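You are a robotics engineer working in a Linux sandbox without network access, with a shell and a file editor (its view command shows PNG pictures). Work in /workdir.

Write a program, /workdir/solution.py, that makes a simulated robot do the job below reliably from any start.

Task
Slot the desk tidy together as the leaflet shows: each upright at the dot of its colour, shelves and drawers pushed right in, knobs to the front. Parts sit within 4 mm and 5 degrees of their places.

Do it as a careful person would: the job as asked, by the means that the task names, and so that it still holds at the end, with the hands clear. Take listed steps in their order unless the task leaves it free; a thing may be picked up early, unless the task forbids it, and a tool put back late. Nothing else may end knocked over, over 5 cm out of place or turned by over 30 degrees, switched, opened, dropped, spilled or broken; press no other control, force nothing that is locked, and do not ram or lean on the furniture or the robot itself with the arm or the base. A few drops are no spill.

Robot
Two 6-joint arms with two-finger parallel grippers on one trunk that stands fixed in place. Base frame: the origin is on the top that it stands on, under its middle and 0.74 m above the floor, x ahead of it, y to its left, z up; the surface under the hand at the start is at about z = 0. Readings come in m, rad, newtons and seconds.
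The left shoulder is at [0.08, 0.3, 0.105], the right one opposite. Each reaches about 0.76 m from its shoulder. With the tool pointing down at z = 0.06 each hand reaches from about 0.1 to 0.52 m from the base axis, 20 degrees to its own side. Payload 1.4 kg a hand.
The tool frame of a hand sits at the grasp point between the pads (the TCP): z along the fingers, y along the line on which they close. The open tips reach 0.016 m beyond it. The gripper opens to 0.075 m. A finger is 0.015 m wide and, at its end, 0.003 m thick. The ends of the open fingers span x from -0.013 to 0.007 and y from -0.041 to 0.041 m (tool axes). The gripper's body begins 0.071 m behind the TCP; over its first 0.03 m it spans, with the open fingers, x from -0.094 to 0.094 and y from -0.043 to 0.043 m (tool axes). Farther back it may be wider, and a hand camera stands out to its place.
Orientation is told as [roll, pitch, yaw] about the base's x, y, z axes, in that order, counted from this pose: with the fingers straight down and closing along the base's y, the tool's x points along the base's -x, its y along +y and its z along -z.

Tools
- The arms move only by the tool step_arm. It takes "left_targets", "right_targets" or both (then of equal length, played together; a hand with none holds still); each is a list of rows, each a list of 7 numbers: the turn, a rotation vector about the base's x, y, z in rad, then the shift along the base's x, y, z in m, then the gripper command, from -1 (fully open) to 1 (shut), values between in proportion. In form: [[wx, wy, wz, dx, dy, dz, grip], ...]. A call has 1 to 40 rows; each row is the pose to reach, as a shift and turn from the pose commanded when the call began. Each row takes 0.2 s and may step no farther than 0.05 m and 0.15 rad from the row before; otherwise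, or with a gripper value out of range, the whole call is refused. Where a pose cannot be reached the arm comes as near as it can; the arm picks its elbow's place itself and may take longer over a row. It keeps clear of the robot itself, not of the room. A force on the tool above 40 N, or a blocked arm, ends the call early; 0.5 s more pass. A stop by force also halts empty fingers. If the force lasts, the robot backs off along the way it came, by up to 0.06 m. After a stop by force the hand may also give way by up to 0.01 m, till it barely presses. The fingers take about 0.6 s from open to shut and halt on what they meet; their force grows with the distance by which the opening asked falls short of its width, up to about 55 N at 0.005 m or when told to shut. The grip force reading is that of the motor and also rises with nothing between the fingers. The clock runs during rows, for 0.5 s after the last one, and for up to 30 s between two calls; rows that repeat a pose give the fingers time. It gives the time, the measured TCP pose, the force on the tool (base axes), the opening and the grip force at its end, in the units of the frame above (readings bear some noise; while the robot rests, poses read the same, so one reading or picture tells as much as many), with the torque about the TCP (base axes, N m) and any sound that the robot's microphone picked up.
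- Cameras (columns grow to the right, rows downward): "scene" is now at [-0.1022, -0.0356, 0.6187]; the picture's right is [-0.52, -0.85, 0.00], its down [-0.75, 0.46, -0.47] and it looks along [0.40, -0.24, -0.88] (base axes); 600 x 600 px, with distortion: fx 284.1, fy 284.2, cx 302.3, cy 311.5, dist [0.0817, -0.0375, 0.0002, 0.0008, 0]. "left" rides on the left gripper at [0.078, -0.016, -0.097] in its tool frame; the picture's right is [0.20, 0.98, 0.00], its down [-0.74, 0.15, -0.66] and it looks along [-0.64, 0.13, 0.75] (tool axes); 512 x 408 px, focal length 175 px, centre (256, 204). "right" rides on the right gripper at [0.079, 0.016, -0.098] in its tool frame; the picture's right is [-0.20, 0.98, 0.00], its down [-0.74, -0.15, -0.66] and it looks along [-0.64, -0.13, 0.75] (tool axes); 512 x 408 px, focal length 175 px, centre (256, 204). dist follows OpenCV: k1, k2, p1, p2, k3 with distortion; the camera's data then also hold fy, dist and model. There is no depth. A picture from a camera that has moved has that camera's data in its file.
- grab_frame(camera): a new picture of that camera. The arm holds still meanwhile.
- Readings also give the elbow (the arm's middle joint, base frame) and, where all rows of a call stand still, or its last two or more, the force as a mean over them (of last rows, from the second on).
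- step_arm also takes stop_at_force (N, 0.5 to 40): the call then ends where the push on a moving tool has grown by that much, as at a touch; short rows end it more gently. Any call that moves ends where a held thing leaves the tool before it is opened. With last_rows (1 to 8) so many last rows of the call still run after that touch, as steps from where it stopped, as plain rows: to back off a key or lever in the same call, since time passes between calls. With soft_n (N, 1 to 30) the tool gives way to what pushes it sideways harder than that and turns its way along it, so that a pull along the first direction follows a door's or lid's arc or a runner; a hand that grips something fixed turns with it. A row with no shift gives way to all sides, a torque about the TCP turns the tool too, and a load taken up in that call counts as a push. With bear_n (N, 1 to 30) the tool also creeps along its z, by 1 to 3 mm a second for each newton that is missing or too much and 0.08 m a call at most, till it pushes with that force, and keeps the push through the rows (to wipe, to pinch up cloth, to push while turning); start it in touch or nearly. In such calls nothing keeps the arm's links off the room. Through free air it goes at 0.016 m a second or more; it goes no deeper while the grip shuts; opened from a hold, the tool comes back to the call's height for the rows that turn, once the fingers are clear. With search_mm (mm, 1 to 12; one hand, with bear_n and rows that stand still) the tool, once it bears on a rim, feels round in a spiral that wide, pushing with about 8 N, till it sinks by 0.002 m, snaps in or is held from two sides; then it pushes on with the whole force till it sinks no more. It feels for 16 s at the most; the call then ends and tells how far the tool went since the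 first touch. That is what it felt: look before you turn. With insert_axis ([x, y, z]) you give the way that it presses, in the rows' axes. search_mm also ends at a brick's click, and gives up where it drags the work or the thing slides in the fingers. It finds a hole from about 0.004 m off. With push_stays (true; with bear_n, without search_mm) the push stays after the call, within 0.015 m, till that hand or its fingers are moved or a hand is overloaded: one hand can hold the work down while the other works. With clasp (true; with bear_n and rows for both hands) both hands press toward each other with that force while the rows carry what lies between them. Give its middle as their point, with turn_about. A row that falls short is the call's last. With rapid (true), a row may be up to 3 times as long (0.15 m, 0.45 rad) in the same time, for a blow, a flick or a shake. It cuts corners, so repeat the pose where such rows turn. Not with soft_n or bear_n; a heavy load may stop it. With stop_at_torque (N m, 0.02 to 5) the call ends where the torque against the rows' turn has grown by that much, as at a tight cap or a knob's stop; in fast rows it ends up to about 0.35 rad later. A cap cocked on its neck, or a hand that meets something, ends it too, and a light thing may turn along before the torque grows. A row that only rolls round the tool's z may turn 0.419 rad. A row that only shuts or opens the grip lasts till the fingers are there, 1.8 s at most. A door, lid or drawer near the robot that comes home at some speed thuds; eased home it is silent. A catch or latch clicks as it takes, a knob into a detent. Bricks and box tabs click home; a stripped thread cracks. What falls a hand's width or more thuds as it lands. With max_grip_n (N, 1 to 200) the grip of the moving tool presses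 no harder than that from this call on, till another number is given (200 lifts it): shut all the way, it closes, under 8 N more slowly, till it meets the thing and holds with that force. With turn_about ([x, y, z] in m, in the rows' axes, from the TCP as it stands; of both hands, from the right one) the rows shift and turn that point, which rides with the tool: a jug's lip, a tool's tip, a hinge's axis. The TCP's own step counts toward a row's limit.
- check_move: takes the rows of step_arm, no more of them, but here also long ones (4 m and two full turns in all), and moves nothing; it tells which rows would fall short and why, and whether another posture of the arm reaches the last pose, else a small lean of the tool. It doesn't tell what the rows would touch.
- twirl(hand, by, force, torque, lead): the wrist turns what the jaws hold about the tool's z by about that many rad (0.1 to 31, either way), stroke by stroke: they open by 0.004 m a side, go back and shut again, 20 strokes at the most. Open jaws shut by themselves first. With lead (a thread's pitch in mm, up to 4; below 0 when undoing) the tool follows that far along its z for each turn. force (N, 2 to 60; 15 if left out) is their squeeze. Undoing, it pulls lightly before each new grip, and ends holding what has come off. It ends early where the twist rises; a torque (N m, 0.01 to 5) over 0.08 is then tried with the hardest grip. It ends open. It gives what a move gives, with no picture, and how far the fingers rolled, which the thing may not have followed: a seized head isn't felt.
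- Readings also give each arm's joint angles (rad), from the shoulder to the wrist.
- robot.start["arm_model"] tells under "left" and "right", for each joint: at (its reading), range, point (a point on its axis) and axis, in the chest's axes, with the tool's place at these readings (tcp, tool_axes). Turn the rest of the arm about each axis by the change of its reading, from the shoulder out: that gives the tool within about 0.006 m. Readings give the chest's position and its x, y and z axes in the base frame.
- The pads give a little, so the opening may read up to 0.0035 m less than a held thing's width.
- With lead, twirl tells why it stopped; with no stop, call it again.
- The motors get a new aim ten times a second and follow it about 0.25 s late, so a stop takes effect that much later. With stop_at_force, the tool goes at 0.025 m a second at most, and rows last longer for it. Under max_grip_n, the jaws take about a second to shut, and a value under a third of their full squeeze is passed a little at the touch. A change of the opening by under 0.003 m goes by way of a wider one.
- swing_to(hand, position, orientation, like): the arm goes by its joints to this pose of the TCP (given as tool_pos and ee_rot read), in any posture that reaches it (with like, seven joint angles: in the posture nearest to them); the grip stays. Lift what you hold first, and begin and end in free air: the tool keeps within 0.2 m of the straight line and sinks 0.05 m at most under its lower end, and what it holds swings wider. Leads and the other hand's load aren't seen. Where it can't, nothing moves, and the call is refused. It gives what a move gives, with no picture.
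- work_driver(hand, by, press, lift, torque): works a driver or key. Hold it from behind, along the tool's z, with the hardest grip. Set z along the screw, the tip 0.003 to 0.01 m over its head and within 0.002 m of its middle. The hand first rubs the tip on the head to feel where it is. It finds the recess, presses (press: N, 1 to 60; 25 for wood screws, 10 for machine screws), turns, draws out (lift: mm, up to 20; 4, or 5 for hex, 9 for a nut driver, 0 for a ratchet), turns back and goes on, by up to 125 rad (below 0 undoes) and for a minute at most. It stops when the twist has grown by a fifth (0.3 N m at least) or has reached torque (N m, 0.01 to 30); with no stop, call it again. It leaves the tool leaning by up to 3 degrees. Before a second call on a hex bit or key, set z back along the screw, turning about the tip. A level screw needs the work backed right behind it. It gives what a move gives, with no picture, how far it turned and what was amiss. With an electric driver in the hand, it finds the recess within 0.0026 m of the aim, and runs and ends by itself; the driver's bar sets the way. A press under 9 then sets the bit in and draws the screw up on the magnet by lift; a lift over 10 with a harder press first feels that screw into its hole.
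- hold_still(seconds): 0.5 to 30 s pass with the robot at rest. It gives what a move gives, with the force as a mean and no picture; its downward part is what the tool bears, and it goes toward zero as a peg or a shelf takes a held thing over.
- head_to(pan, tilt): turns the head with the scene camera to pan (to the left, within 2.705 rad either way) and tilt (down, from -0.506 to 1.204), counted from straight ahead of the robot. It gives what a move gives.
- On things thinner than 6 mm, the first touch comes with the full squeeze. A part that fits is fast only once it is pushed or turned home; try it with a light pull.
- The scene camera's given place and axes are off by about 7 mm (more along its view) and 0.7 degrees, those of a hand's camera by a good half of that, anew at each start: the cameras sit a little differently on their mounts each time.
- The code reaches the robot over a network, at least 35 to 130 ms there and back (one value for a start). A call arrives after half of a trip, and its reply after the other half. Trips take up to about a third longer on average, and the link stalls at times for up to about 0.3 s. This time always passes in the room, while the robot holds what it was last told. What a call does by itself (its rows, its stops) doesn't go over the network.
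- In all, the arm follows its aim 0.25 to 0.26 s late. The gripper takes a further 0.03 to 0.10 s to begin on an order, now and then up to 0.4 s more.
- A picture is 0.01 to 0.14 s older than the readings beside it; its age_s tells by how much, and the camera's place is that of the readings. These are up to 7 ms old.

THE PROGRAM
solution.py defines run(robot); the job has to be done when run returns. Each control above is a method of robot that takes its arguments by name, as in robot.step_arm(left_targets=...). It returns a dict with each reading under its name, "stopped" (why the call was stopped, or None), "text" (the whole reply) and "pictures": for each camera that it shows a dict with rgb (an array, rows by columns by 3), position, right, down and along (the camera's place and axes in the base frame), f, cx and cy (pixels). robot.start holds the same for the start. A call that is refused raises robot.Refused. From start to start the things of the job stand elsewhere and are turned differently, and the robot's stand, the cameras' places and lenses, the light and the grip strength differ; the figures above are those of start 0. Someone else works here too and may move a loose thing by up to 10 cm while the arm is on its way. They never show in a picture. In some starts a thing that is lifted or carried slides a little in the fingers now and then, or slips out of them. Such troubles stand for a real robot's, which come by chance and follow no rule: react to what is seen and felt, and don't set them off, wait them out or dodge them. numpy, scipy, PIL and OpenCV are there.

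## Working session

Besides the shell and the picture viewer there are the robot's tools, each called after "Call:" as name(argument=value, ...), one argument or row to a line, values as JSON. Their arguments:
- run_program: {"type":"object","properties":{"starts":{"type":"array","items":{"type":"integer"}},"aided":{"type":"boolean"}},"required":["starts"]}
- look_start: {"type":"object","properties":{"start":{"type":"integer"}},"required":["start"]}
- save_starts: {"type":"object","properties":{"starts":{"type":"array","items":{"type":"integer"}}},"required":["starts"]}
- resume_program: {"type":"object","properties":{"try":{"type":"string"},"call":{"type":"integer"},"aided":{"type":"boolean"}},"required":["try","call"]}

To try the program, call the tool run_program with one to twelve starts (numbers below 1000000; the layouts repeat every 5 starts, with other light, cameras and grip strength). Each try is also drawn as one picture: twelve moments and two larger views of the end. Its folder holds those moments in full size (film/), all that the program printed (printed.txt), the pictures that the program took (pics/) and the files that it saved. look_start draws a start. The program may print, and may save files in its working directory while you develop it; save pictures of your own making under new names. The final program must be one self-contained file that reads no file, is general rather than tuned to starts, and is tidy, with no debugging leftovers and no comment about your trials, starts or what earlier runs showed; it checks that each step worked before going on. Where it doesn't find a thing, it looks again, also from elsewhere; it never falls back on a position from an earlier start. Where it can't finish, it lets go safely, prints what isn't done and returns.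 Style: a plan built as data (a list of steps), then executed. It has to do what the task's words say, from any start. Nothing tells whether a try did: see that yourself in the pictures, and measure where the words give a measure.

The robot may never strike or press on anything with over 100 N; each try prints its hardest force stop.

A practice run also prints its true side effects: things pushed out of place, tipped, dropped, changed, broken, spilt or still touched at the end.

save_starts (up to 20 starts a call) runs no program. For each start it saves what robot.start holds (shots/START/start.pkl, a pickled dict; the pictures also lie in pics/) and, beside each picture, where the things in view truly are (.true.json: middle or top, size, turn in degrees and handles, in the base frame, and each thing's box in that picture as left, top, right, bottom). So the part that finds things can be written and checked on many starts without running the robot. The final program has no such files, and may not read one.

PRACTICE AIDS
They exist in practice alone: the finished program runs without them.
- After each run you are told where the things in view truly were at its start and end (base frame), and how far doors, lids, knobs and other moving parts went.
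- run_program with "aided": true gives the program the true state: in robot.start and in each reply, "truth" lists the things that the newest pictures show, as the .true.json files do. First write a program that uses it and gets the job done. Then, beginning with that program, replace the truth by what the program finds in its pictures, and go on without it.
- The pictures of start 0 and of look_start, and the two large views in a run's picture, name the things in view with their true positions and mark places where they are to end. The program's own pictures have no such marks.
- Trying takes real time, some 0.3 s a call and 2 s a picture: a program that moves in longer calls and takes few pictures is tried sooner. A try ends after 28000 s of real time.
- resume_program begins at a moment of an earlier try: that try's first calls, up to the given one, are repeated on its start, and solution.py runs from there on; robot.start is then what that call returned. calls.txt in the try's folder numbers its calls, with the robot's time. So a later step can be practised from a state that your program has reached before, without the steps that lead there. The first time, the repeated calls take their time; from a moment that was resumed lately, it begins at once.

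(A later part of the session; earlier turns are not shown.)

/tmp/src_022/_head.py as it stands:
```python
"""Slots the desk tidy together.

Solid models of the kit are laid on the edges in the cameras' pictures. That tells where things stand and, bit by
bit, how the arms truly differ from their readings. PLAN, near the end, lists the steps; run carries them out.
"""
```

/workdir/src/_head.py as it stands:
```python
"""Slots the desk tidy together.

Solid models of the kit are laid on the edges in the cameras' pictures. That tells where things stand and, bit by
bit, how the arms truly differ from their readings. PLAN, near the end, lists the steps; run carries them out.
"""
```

```bash
cd /workdir; cat src/g_arm.py src/m_tuck.py
```

```text
# ---------------------------------------------------------------- moving an arm

WIDEST = 0.075


class Trouble(Exception):
    """A step cannot go on as it was meant to."""


class Arm:
    """One arm, steered by its joints. told is the linkage as the robot takes it, link as the pictures teach it.

    aim is the command, less the arm's sag. way tells in which direction each joint last moved, and
    shunned lists postures that did not work.
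    """

    def __init__(self, robot, hand):
        self.robot, self.hand = robot, hand
        self.told, self.link = Linkage(hand), Linkage(hand)
        self.take(robot.start)
        self.aim, self.way = self.joints, np.zeros(6)
        self.width, self.shunned = self.opening, np.empty((0, 6))
        self.given_mount = inverse(self.pose) @ View(robot.start["pictures"][hand]).read
        self.mount, self.calibrated = self.given_mount, False

    def take(self, reply):
        rotation = Rotation.from_euler("xyz", reply[self.hand + "_ee_rot"]).as_matrix() @ TOOL_DOWN
        self.joints = self.told.joints(frame(rotation, reply[self.hand + "_tool_pos"]))
        self.opening = reply[self.hand + "_opening"]
        self.force = np.array(reply[self.hand + "_contact_force"])
        self.reply = reply

    @property
    def pose(self):
        return self.link.pose(self.joints)

    @property
    def camera(self):
        return self.pose @ self.mount

    @property
    def twists(self):
        return self.link.corrections(self.joints)

    @property
    def give(self):
        """Twists for how far the camera may be bent away from its pose in free air."""
        return np.c_[freedom(self.camera, 0.7, 0.1), self.link.twists(self.joints) * 0.2 * DEG]

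    def correct(self, amounts):
        self.link.correct(amounts)

    def shun(self, joints):
        self.shunned = np.vstack([self.shunned, joints])

    def send(self, commands):
        """Plays rows of joint angles; tells whether they all ran."""
        commands = list(np.clip(commands, JOINT_RANGE[0] + 0.005, JOINT_RANGE[1] - 0.005))
        while commands:
            rows = [self.aim]
            while commands and len(rows) <= 40:
                step = pose_twist(inverse(self.told.pose(rows[-1])) @ self.told.pose(commands[0]))
                size = max(norm(step[:3]) / 0.042, norm(step[3:]) / 0.13)
                rows.append(commands.pop(0) if size <= 1 else rows[-1] + (commands[0] - rows[-1]) / np.ceil(size))
            start, *poses = self.told.pose(np.array(rows))
            grip = np.clip(1 - 2 * self.width / WIDEST, -1, 1)
            targets = [[*turn_vector(pose @ inverse(start)), *(pose - start)[:3, 3], grip] for pose in poses]
            try:
                self.take(self.robot.step_arm(**{self.hand + "_targets": np.array(targets).tolist()}))
            except self.robot.Refused as refusal:
                raise Trouble(f"the {self.hand} arm refuses a move") from refusal
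            self.aim = rows[-1]
            trace(self)
            if self.reply["stopped"] or "out of reach" in self.reply["text"]:
                self.shun(self.aim)
                self.aim, self.way = self.joints, np.zeros(6)
            if self.reply["stopped"]:
                return False
        return True

    def follow(self, path):
        """Goes along rows of joint angles, leading each joint by what its friction swallows."""
        commands, before = [], self.joints
        for joints in path:
            onward = (joints - before) * self.way > 0
            moving = onward | (np.abs(joints - before) > 1.2e-3)
            self.way = np.where(moving, np.sign(joints - before), self.way)
            before = np.where(moving, joints, before)
            commands.append(joints + self.way * self.link.friction(joints))
        return self.send(commands + commands[-1:])

    def move(self, path):
        """Follows a path through free air, and learns the sag from where the joints come to rest."""
        if not self.follow(path):
            raise Trouble(f"the {self.hand} arm was stopped on its way")
        self.aim = np.where(self.way != 0, self.joints + self.way * self.link.friction(self.joints), self.aim)

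    def solve(self, poses):
        joints = self.link.joints(np.array(poses))
        if leeway(joints).min() < -0.08:
            raise Trouble(f"the {self.hand} arm cannot reach there")
        return joints

    def straight(self, pose, step=0.008):
        """Joint angles along the straight line to a pose."""
        start = self.pose
        twist = pose_twist(inverse(start) @ pose)
        count = 1 + int(max(norm(twist[:3]), 0.2 * norm(twist[3:])) / step)
        return self.solve([between(start, pose, (k + 1) / count) for k in range(count)])

    def glide(self, pose, step=0.008):
        self.move(self.straight(pose, step))

    def settle(self, pose, point=(0, 0, 0), tolerance=0.9 * MM):
        """In free air: goes straight to a pose and trims the joints until a point of the tool is there; gives the miss."""
        for _ in range(4):
            self.glide(pose)
            miss = max(norm(apply(self.pose, point) - apply(pose, point)),
                       0.12 * turn_between(pose, self.pose))
            debug("  settle", (self.link.joints(pose) - self.joints) * 1000, self.way, round(miss / MM, 2))
            if miss < tolerance:
                break
        return miss

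    def press(self, poses, point, forces):
        """In touch: goes on from the first of some poses, the soft joints wound up to push at a point of the tool."""
        path, commands = self.solve(poses), []
        for before, joints, force in zip(path, path[1:], forces[1:]):
            giving = np.linalg.solve(self.link.twists(joints), np.r_[force * 0.3 * MM, 0, 0, 0])
            lead = np.clip((joints - before + giving) / 6e-4, -1, 1) * self.link.friction(joints)
            commands.append(joints + lead + force @ self.link.levers(joints, point) / STIFFNESS)
        self.way = np.zeros(6)
        if not self.send(commands + commands[-1:]):
            raise Trouble(f"the {self.hand} arm was stopped")

    def relax(self):
        self.way = np.zeros(6)
        self.send([self.joints] * 2)

    def set_fingers(self, width):
        if width != self.width:
            self.width = width
            self.send([self.aim] * 3)

    def find_fingers(self, view):
        """Learns from a picture of the open fingers where the camera truly sits."""
        view.pose = self.given_mount
        fingers = [(Wires(finger_lines(self.hand, self.opening)), np.eye(4))]
        fit = Fit(view, fingers, freedom(view.pose, (3, 3, 5), 0.3), reach=30)
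        debug("fingers", self.hand, round(fit.quality, 2), tw(inverse(view.pose) @ inverse(fit.motion) @ view.pose))
        if fit.quality > 0.6:
            self.mount, self.calibrated = inverse(fit.motion) @ self.given_mount, True

    def look(self):
        view = View(self.robot.grab_frame(camera=self.hand)["pictures"][self.hand])
        self.joints = self.told.joints(view.read @ inverse(self.given_mount))
        if not self.calibrated and self.opening > 0.06:
            self.find_fingers(view)
        view.pose = self.camera
        view.blind = view.covered(apply(self.pose, gripper_lumps(self.opening)), 1)
        return view

    def hulls(self):
        pose, places = self.link.unfold(self.joints)
        links = [rod(first, last, LINK_RADIUS) for first, last in zip(places, places[1:])]
        hand = [*gripper_hulls(round(self.opening / MM)), rod(self.mount[:3, 3], CAMERA_STALK, CAMERA_RADIUS)]
        return [(hull, np.eye(4)) for hull in links] + [(hull, pose) for hull in hand] + [self.link.column]

    def covers(self, view, rim):
        """The pixels of another camera's picture that this arm may hide."""
        return view.covered([apply(pose, hull.corners) for hull, pose in self.hulls()], rim)


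class Head:
    """The scene camera, with what the pictures teach about how it sits."""

    def __init__(self, robot, arms):
        self.robot, self.arms = robot, arms
        self.read, self.fix = np.eye(4), np.eye(4)

    @property
    def camera(self):
        return self.read @ self.fix

    @property
    def twists(self):
        return freedom(self.camera, 1, 1)

    @property
    def give(self):
        return freedom(self.camera, 0.7, 0.1)

    def correct(self, amounts):
        self.fix = self.fix @ twist_pose(amounts * np.repeat((MM, DEG), 3))

    def look(self):
        view = View(self.robot.grab_frame(camera="scene")["pictures"]["scene"])
        self.read = view.read
        view.pose = self.camera
        view.blind = np.any([arm.covers(view, 4) for arm in self.arms], axis=0)
        return view


# ---------------------------------------------------------------- fitting a part

class Tuck:
    """Works the held part into its slot, tilted so that one corner goes in first and finds the walls.

    The state tells where that corner is from its place at the mouth (u across, v along, w inward; mm), how the
    part is turned about it (degrees), and how it pushes (N). u and v count toward the walls at that corner.
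    """

    def __init__(self, bench, step, corner, offset):
        self.bench, self.hold, self.step, self.kind = bench, bench.hold, step, step.kind
        self.signs = np.array([*corner, 1])
        self.turn_signs = np.array([corner[1], -corner[0], -corner[0] * corner[1]]) * DEG
        self.corner = at(*np.multiply(self.kind.half, corner))
        self.state = dict(u=-self.kind.inset[0], v=offset * corner[1] - self.kind.inset[1], w=-self.kind.run_up,
                          skew=self.kind.tilt[1], tilt=self.kind.tilt[0], yaw=0, push_u=0, push_v=0, push_w=0)

    @property
    def mouth(self):
        return self.bench.base.pose @ self.step.mouth @ self.corner

    @property
    def measured(self):
        twist = pose_twist(inverse(self.mouth) @ self.hold.part.pose @ self.kind.end @ self.corner)
        return np.r_[twist[:3] * self.signs / MM, twist[3:] / self.turn_signs]

    @property
    def depth(self):
        return self.step.depth_of(inverse(self.bench.base.pose) @ self.hold.part.pose)

    def is_astray(self, slack=0):
        """Whether the leading corner is so far aside that it cannot be in the slot."""
        u, v, w = self.measured[:3]
        return abs(u) > 4.5 + slack or (abs(v) > 6.5 + slack and w > 9)

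    def tool(self, values):
        pose = twist_pose(np.r_[values[:3] * self.signs * MM, values[3:6] * self.turn_signs])
        return self.mouth @ pose @ inverse(self.hold.part.seat @ self.kind.end @ self.corner)

    def values(self, **changes):
        return np.array(list({**self.state, **changes}.values()), float)

    def look(self, play):
        """Finds the base and the held part in a new picture; tells whether the base showed."""
        view = self.bench.sight(self.hold.arm, self.bench.base, play)
        check_grip(self.hold)
        if view:
            refit_held(self.bench, self.hold, view)
        return bool(view)

    def approach(self):
        """Brings the part near its slot, following the base if that has been moved."""
        for _ in range(3):
            expected = self.bench.base.pose
            near = self.values(v=self.state["v"] + self.kind.stand_off, w=self.state["w"] - 12)
            self.bench.reach(self.hold.arm, self.tool(near))
            if not self.look(1):
                break
            if apart(expected, self.bench.base.pose) < 0.03:
                return
        raise Trouble("the base is not under the hand")

    def hover(self):
        arm, lead = self.hold.arm, self.hold.part.seat @ self.kind.end @ self.corner
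        for back in (4, 0):
            pose = arm.link.eased(self.tool(self.values(w=self.state["w"] - back)), -0.03)
            arm.settle(pose, lead[:3, 3], (1 + back / 2) * MM)
            if not self.look(1):
                raise Trouble("the base does not show under the hand")
        arm.settle(self.tool(self.values()), lead[:3, 3])
        peek(self, "hover", 1)

    def anchor(self, axes):
        """Takes the corner's place along some axes to be where it is."""
        self.state.update({axis: value for axis, value in zip("uvw", self.measured) if axis in axes})

    def go(self, rows, at_corner=True, wiggle=(0, 0, 0, 0, 0, 0), **changes):
        """Goes to a changed state in some rows, pushing at the corner or at the middle of the end."""
        path = np.linspace(self.values(), self.values(**changes), rows + 1)
        path[:, :6] += np.sin(np.outer(np.linspace(0, 2 * np.pi, rows + 1), (1, 2, 1, 1, 2, 1))) * wiggle
        self.state.update(changes)
        point = self.hold.part.seat @ self.kind.end @ (self.corner if at_corner else np.eye(4))
        self.hold.arm.press([self.tool(values) for values in path], point[:3, 3],
                            (path[:, 6:] * self.signs) @ self.mouth[:3, :3].T)

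    def lifting(self, push_u, push_v):
        """By how many newtons a sideways push at the corner takes it off the mouth, the joints being soft."""
        arm, point = self.hold.arm, (self.hold.part.seat @ self.kind.end @ self.corner)[:3, 3]
        levers = (self.mouth[:3, :3] * self.signs).T @ arm.link.levers(arm.joints, point)
        giving = levers / STIFFNESS @ levers[2]
        return max(-giving[:2] @ (push_u, push_v) / giving[2], 0)

    def straddle(self):
        """Shakes a notched part down over what it has to straddle; tells whether it went."""
        self.go(2, w=-self.kind.straddle - 2)
        for _ in range(2):
            self.go(12, wiggle=(0, 2, 0, 0, 0, 0), w=self.state["w"] + 4)
            peek(self, "shake")
        self.go(4, w=-2)
        peek(self, "gate")
        return self.measured[2] > -5.5

    def catch(self):
        """Slides the leading corner over the mouth until it meets the slot's side; tells whether it sank in."""
        kind = self.kind
        if kind.backing:
            self.go(4, v=self.state["v"] - kind.backing)
        if kind.straddle and not self.straddle():
            return False
        self.go(2 + int(-self.state["w"] / 2), w=kind.touch[0])
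        peek(self, "touch")
        self.go(2, push_w=kind.touch[1])
        for _ in range(2):
            if (short := kind.touch[0] - self.measured[2]) > 3:
                self.go(3, w=self.state["w"] + short - 1.5)
                peek(self, "lower")
        self.go(8, u=0.5, v=0 if kind.weigh else self.state["v"], push_u=1.5, push_v=kind.weigh,
                push_w=kind.touch[1] + self.lifting(1.5, kind.weigh) * (kind.touch[1] > 0))
        peek(self, "slide")
        if self.is_astray(4.5 if kind.straddle else 2):
            return False
        self.anchor("uvw" if kind.weigh else "uw")
        self.go(6, tilt=1.5, w=self.state["w"] + 4, push_u=0.5, push_v=kind.weigh / 2, push_w=kind.force)
        peek(self, "untilt")
        for _ in range(2):
            if self.measured[2] < 6:
                self.anchor("w")
                self.go(8, wiggle=(0, not kind.tilt[1], 0, 0, 0.5, kind.wiggle), w=self.state["w"] + 4)
                peek(self, "sink")
        return self.measured[2] > 2.5

    def sweep(self):
        """Takes the far corner off the rim and lets the leading one slide to the slot's end."""
        self.anchor("uvw")
        self.go(3, w=max(self.state["w"] - 2.5, 3), skew=self.kind.tilt[1], push_u=0.3, push_w=0)
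        peek(self, "lift")
        self.go(8, wiggle=(0, 0, 0, 0, 0, self.kind.wiggle / 2), v=max(self.state["v"], 0) + 1, push_v=1.0)
        peek(self, "sweep")

    def work_in(self):
        """Pushes the part on as deep as it is to be held, rocking it where it sticks."""
        kind, goal, stalls = self.kind, self.hold.depth, 0
        while stalls < 3:
            before = self.depth
            self.anchor("uvw")
            w = min(self.state["w"] + max(3.5, 0.3 * self.state["w"]), goal + 2)
            skew = kind.tilt[1] * np.interp(w, (4.5, 8, 14), (1, 0.55, 0))
            rock = np.array((0, 0.5 * (skew == 0), 0, 0.3, 0.4, kind.wiggle)) * (0.7 + 0.5 * stalls)
            self.go(8, False, rock, w=w, skew=skew, tilt=0, push_u=0, push_v=0.8 * (skew > 0),
                    push_w=kind.force * (1 + 0.5 * stalls))
            peek(self, "work in")
            if self.depth > goal - 1 or self.is_astray(1.5):
                return
            stalls = stalls + 1 if self.depth < before + 1 else 0

    def enter(self):
        """Tells whether the part went in, and shows in its slot deep enough to be let go."""
        if not self.catch():
            return False
        for _ in range(2):
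            if self.kind.tilt[1] and not self.kind.weigh and self.depth < 10:
                self.sweep()
            self.work_in()
            self.look(3)
            peek(self, "check", 0)
            if self.is_astray() or self.measured[2] < 2.5:
                break
            if self.depth > self.kind.least_hold - 3.5:
                return True
        return False

    def back_out(self):
        arm, way = self.hold.arm, max(self.measured[2], 0) + self.kind.run_up + 4
        arm.relax()
        arm.glide(arm.link.eased(shift(*self.mouth[:3, 2] * -way * MM) @ arm.pose, -0.03), 0.003)
        self.bench.doubt.widen(self.bench.base, (2, 2, 0.7))


def tuck_in(bench, step):
    """Brings the held part to its slot and in, trying other corners as needed, and lets it go."""
    kind, hold = step.kind, bench.hold
    corners = [corner for corner in kind.corners if
               hand_room(hold.arm, bench.base.pose @ step.seat(-kind.run_up - 4, corner) @ inverse(hold.part.seat)) > -0.02]
    tucks = [Tuck(bench, step, *choice) for choice in zip(cycle(corners or kind.corners), kind.offsets)]
    tucks[0].approach()
    for tuck in tucks:
        debug("== tuck", hold.part.name, tucks.index(tuck), tuck.signs)
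        try:
            tuck.hover()
            if tuck.enter():
                break
        except Trouble:
            debug("tuck trouble", sys.exc_info()[1])
            check_grip(hold)
        tuck.back_out()
    else:
        hold.arm.shun(hold.arm.link.joints(bench.base.pose @ step.seat(0) @ hold.grip.pose))
        raise Trouble(f"the {hold.part.name} does not go in")
    bench.fitted[step] = hold.part
    release(bench, bench.base, step.seat(min(tuck.depth, kind.depth)))


def depth_in_picture(bench, view, step):
    """The share that is found of those edges of a fitted part that tell its depth, and the depth that suits best."""
    kind, part, base, found = step.kind, bench.fitted[step], bench.base.pose, [(0.0, 0.0)]
    others = [thing.body for thing in bench.known() if thing is not part]
    onward = shift(*(inverse(view.pose) @ base @ step.mouth)[:3, 2] * MM)
    for start in np.arange(kind.depth, kind.least_hold - 14, -5):
        pose = base @ step.seat(start)
        fit = Fit(view, [(part.shape, pose)], freedom(pose @ kind.end, (0.5, 0.5, 2), (0.8, 0.8, 0.4)), others, 4, ShadedOutline)
        if fit.count:
            telling = fit.outline.weight * np.minimum(np.abs(fit.outline.travel(onward)) / 0.35, 1)
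            depth = step.depth_of(inverse(base) @ fit.motion @ pose)
            likelihood = np.interp(abs(depth - step.depth_of(part.seat)), (3, 5, 10, 16), (0.04, 0, 0, -0.1))
            found.append((fit.match @ telling / (telling.sum() + 2) + likelihood, depth))
    keep("depth", view, [(part.shape, base @ step.home)], others)
    debug("seen", part.name, "believed", round(step.depth_of(part.seat) - kind.depth, 1), [(round(q, 2), round(d - kind.depth, 1)) for q, d in sorted(found)[:-5:-1]])
    return max(found)


def measure_depth(bench, step, first_view):
    """Looks from the front how deep a fitted part sits, from several places if need be."""
    kind, part = step.kind, bench.fitted[step]
    front = bench.viewpoints(apply(part.pose, np.multiply(kind.push_at, MM)), 0, heading(bench.base.pose) + np.pi / 2,
                             15 if kind.slides_level else 40)
    for arm, pose in islice(cycle(islice(front, 3)), first_view, first_view + 3):
        bench.reach(arm, pose)
        view = bench.sight(arm, bench.base)
        quality, depth = depth_in_picture(bench, view, step) if view else (0, 0)
        if quality > 0.33:
            part.seat = step.seat(min(depth, kind.depth))
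            return depth
    raise Trouble(f"the {part.name} does not show in the tidy")


def push_on(bench, step, goal, force):
    """Pushes a fitted part toward a depth with shaking fingertips, never far ahead of it; gives the depth they reach."""
    kind, part, base = step.kind, bench.fitted[step], bench.base
    start = step.depth_of(part.seat)
    arm, tool = next(fingertip_pushes(bench, step, part, start, SCANT), (None, None))
    if arm is None:
        raise Trouble(f"the fingers cannot get at the {part.name}")
    tips = inverse(kind.end) @ tool @ at(z=16)

    def reached():
        return (apply(inverse(base.pose @ step.mouth) @ arm.pose, 16 * MM * Z) - tips[:3, 3])[2] / MM

    arm.set_fingers(0)
    bench.reach(arm, base.pose @ step.seat(start - 12) @ tool)
    bench.sight(arm, base)
    arm.settle(base.pose @ step.seat(start - 5) @ tool, tolerance=1.3 * MM)
    mouth, phase, stalls = base.pose @ step.mouth, np.linspace(0, 2 * np.pi, 9), 0
    while stalls < 2 and (depth := reached()) < goal + 0.5:
        shake = (0.6 + stalls) * np.c_[np.sin(2 * phase), np.sin(phase)]
        poses = [mouth @ at(*place) @ tips @ at(z=-16) for place in np.c_[shake, np.linspace(depth, min(depth + 9, goal), 9)]]
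        arm.press(poses, 16 * MM * Z, [mouth[:3, 2] * force] * 9)
        stalls = stalls + 1 if reached() < depth + 2 else 0
        peek_push(bench, arm, step, reached())
    part.seat = step.seat(np.clip(reached(), start, kind.depth))
    bench.doubt.widen(base, (2, 2, 0.7))
    bench.sight(arm, base, 3)
    depth = reached()
    debug("pushed", part.name, round(start - kind.depth, 1), round(depth - kind.depth, 1), arm.force)
    arm.relax()
    arm.glide(arm.link.eased(base.pose @ step.seat(depth - 20) @ tool), 0.005)
    return depth


def push_home(bench, step):
    """Makes sure that a fitted part is right in, pushing harder as needed.

    Each time that the fingertips get all the way, a picture that shows the part a little short counts for less.
    """
    kind, slack = step.kind, 1.8
    for turn_number, (beyond, force) in enumerate(((-0.5, 0.3), (1, 0.6), (2, 1), (3, 1.5), (4, 2))):
        if measure_depth(bench, step, turn_number) > kind.depth - slack:
            return
        if push_on(bench, step, kind.depth + beyond, force * kind.force) > kind.depth - 1.5:
            slack += 5
    raise Trouble(f"the {bench.fitted[step].name} does not go right in")


def fit_part(bench, step):
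    bench.glance()
    if step not in bench.fitted:
        if bench.hold is None or not bench.hold.depth:
            fetch(bench, step)
        tuck_in(bench, step)
    push_home(bench, step)
    bench.stand_back()


def check_slides(bench, step):
    """Sees that no shelf or drawer has crept out again."""
    for done in FITTINGS:
        if done.kind.slides_level:
            push_home(bench, done)


def right_board(bench, step):
    """Presses the back board's top to the uprights: it leans once the top shelf has been pushed against it."""
    kind, top_shelf = step.kind, [done for done in FITTINGS if done.kind is SHELF][-1]
    board = bench.fitted[step] = bench.things["back board"]
    for turn_number in range(3):
        board.seat = step.seat(kind.depth - 4)
        push_on(bench, step, kind.depth + turn_number, kind.force / 2)
        board.seat = step.home
        if measure_depth(bench, top_shelf, turn_number) < SHELF.depth + 2.7:
            return bench.stand_back()
    raise Trouble("the back board stays leaning")
```

```bash
cd /workdir; cat dev/final.py; python3 dev/final.py /tmp/clean.py; awk 'length>120 {print FILENAME": "FNR": "$0}' /tmp/clean.py; wc /tmp/clean.py
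```

```text
"""Builds the tidy solution.py out of src/, without the development calls."""
import ast, glob, re, sys
text = "".join(open(f).read() for f in sorted(glob.glob('/workdir/src/[a-y]_*.py')))
text = open('/workdir/src/_head.py').read() + text
lines = text.split('\n')
drop = set()
for node in ast.walk(ast.parse(text)):
    if isinstance(node, ast.Expr) and isinstance(node.value, ast.Call) and getattr(node.value.func, 'id', '') in ('debug', 'keep', 'trace', 'peek', 'peek_push'):
        drop |= set(range(node.lineno - 1, node.end_lineno))
text = '\n'.join(l for k, l in enumerate(lines) if k not in drop)
text = re.sub(r'\n+# ------------------------------------------------------------(-+)', lambda m: '\n\n\n# ' + '-' * 60 + m.group(1), text)
text = text.rstrip() + '\n'
tree = ast.parse(text)
out = sys.argv[1] if len(sys.argv) > 1 else '/workdir/solution.py'
open(out, 'w').write(text)
for word in ('debug', 'tw(', 'sys.', 'checkpoint', 'peek', 'pickle', 'open('):
    if word in text: print('LEFT', word)
names = [n.id for n in ast.walk(tree) if isinstance(n, ast.Name) and isinstance(n.ctx, ast.Load)] + [n.attr for n in ast.walk(tree) if isinstance(n, ast.Attribute) and isinstance(n.ctx, ast.Load)]
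for n in ast.walk(tree):
    made = n.name if isinstance(n, (ast.FunctionDef, ast.ClassDef)) else n.id if isinstance(n, ast.Name) and isinstance(n.ctx, ast.Store) else n.attr if isinstance(n, ast.Attribute) and isinstance(n.ctx, ast.Store) else (n.asname or n.name) if isinstance(n, ast.alias) else None
    if made and made not in names and not made.startswith('_') and made != 'run': print('unused', made, getattr(n, 'lineno', ''))
for f in ast.walk(tree):
    if isinstance(f, ast.FunctionDef):
        used = {n.id for n in ast.walk(f) if isinstance(n, ast.Name) and isinstance(n.ctx, ast.Load)}
        for n in ast.walk(f):
            if isinstance(n, ast.Name) and isinstance(n.ctx, ast.Store) and n.id not in used and n.id != '_': print('unused local', f.name, n.id)
L = text.split('\n')
print(len(L), 'lines;', sum(len(l) > 120 for l in L), 'longer than 120')
unused local best_handover score
unused local fingertip_pushes score
2800 lines; 30 longer than 120
/tmp/clean.py: 357:     profile = [(-36, 7), (-35, 6), (29, 6), (30, 7), (30, 20), (42, 20), (42, 148), (28.3, 148), (28.3, 134), (21.7, 134),
/tmp/clean.py: 599:         own, bare = (colour_votes(view.likeness_at(np.array([apply(screw(-twists @ amounts), dots) for amounts in tries]),
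/tmp/clean.py: 634:             moves = frames(Rotation.from_rotvec(steps[:, 3:] / norm(middle - self.shape.bounds[0])).as_matrix(), steps[:, :3])
/tmp/clean.py: 948:             shoulder = np.arctan2(out, up) - np.arccos((UPPER_ARM ** 2 + span ** 2 - lower ** 2) / (2 * UPPER_ARM * span))
/tmp/clean.py: 959:         poses = np.array([frame(turn(axis * lean * DEG) @ pose[:3, :3], pose[:3, 3]) for lean in range(21) for axis in axes])
/tmp/clean.py: 1062:     return np.concatenate([hull.dots((7 if hull.bounds[0, 2] > -0.07 else 16) * MM) for hull in gripper_hulls(opening_mm)])
/tmp/clean.py: 1098:         return np.vstack([gaps_to(self.obstacles, points, self.radius), own, (points[..., 2] - self.radius).min(1) + 2 * MM])
/tmp/clean.py: 1126:         return self.is_free(line[2::5]).all() and self.is_free(line).all() if len(line) > 8 else self.is_free(line).all()
/tmp/clean.py: 1150:                 here = next((k for k in range(len(points) - 1, here + 1, -1) if self.joins(points[here], points[k])), here + 1)
/tmp/clean.py: 1283:         """In free air: goes straight to a pose and trims the joints until a point of the tool is there; gives the miss."""
/tmp/clean.py: 1555:             fit = Fit(view, self.group(root, place), freedom(place, (4 + tilt, 4 + tilt, 4 * tilt), (tilt, tilt, 5)), others,
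/tmp/clean.py: 1812:     return [Grip(grip_pose((side * x, 0, z), 90 - 90 * side, lean), opening, 6) for x, z, lean in rows for side in (1, -1)]
/tmp/clean.py: 1853:     end_frame((0, -3, 6), X, -Z), (4.5, 33), 14, 14, stand_off=25, corners=((1, 1), (-1, 1)), tilt=(7, 7), inset=(3, 0), backing=6, wiggle=1.2, push_at=(0, 9, 148),
/tmp/clean.py: 1855: RAIL = Kind(plate_grips(24, (0, 48, 15), (0, 48, 0), (-10, 42, 15), (0, 48, 30), (0, 48, 45), (0, 50, 55), (0, 35, 0), (0, 35, 12), (-60, 32, 30), (-60, 32, 45)), 26,
/tmp/clean.py: 1859: PANEL = Kind(plate_grips(22, (0, 56, 28), (-10, 58, 15), (-15, 45, 15), (-15, 45, 30), (-22, 68, 0), (0, 56, 45), (-20, 34, 15), (8, 35, 0), (0, 35, 10)), 26,
/tmp/clean.py: 1860:              end_frame((0, 0, 0), Y, -Z), (3, 35), 103, 25, run_up=8, corners=((1, 1),), tilt=(1.5, 0), inset=(2, 0), touch=(-1, 0), push_at=(0, 0, 62),
/tmp/clean.py: 1867:              spare_grips=tip_grips((0, 38, -2), (0, -15, 15, -30), 72, 57) + tip_grips((0, 0, 2), (0, 15, 30, -15), 72, 57, 0.03),
/tmp/clean.py: 1869: DRAWER = Kind(tip_grips((0, -32, 8), (25, 35, 15, 45, 5), 68, 49), 22, end_frame((0, 44, 17.5), X, Y), (24.5, 17.5), 89, 34,
/tmp/clean.py: 1870:               corners=((1, 1), (-1, 1)), tilt=(6, 6), inset=(2, 5), weigh=0.8, touch=(4, 0.6), force=1, push_at=(0, -56, 18),
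/tmp/clean.py: 1960:     return np.array([[step.seat(-step.kind.run_up, corner), step.seat(0), step.seat(depth)] for corner in step.kind.corners[:2]])
/tmp/clean.py: 1988:                       - (depth < step.kind.least_hold) for grip, depth in zip(step.kind.grips, held_depths(bench, step))])
/tmp/clean.py: 2008:         if is_clear(bench, hold, poses[hand_room(hold.arm, poses @ hold.grip.pose).min(1).argmax()], 4 * MM, bench.arms):
/tmp/clean.py: 2046:                 if gaps_round(bench, (carrier.pose @ seat)[None], part.shape.hull.dots(0.01), [part, carrier])[0] > 0.015]
/tmp/clean.py: 2069:             if is_clear(bench, hold, standing_poses(pose, kind), MM, place[:1]) and best_hold(bench, step, [hold.part], least):
/tmp/clean.py: 2160:                 Sweep(arm, bench.obstacles([part]), 0).gaps(arm.link.joints(bench.base.pose @ seats @ tool)).min() > 2 * MM:
/tmp/clean.py: 2594:                hand_room(hold.arm, bench.base.pose @ step.seat(-kind.run_up - 4, corner) @ inverse(hold.part.seat)) > -0.02]
/tmp/clean.py: 2619:         fit = Fit(view, [(part.shape, pose)], freedom(pose @ kind.end, (0.5, 0.5, 2), (0.8, 0.8, 0.4)), others, 4, ShadedOutline)
/tmp/clean.py: 2644:     """Pushes a fitted part toward a depth with shaking fingertips, never far ahead of it; gives the depth they reach."""
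/tmp/clean.py: 2662:         poses = [mouth @ at(*place) @ tips @ at(z=-16) for place in np.c_[shake, np.linspace(depth, min(depth + 9, goal), 9)]]
/tmp/clean.py: 2726:     *[fitting(f"stand the {colour} upright at its dot", (colour + " upright",), UPRIGHT, at(x)) for colour, x in SLOT_X.items()],
  2799  16475 134949 /tmp/clean.py
```

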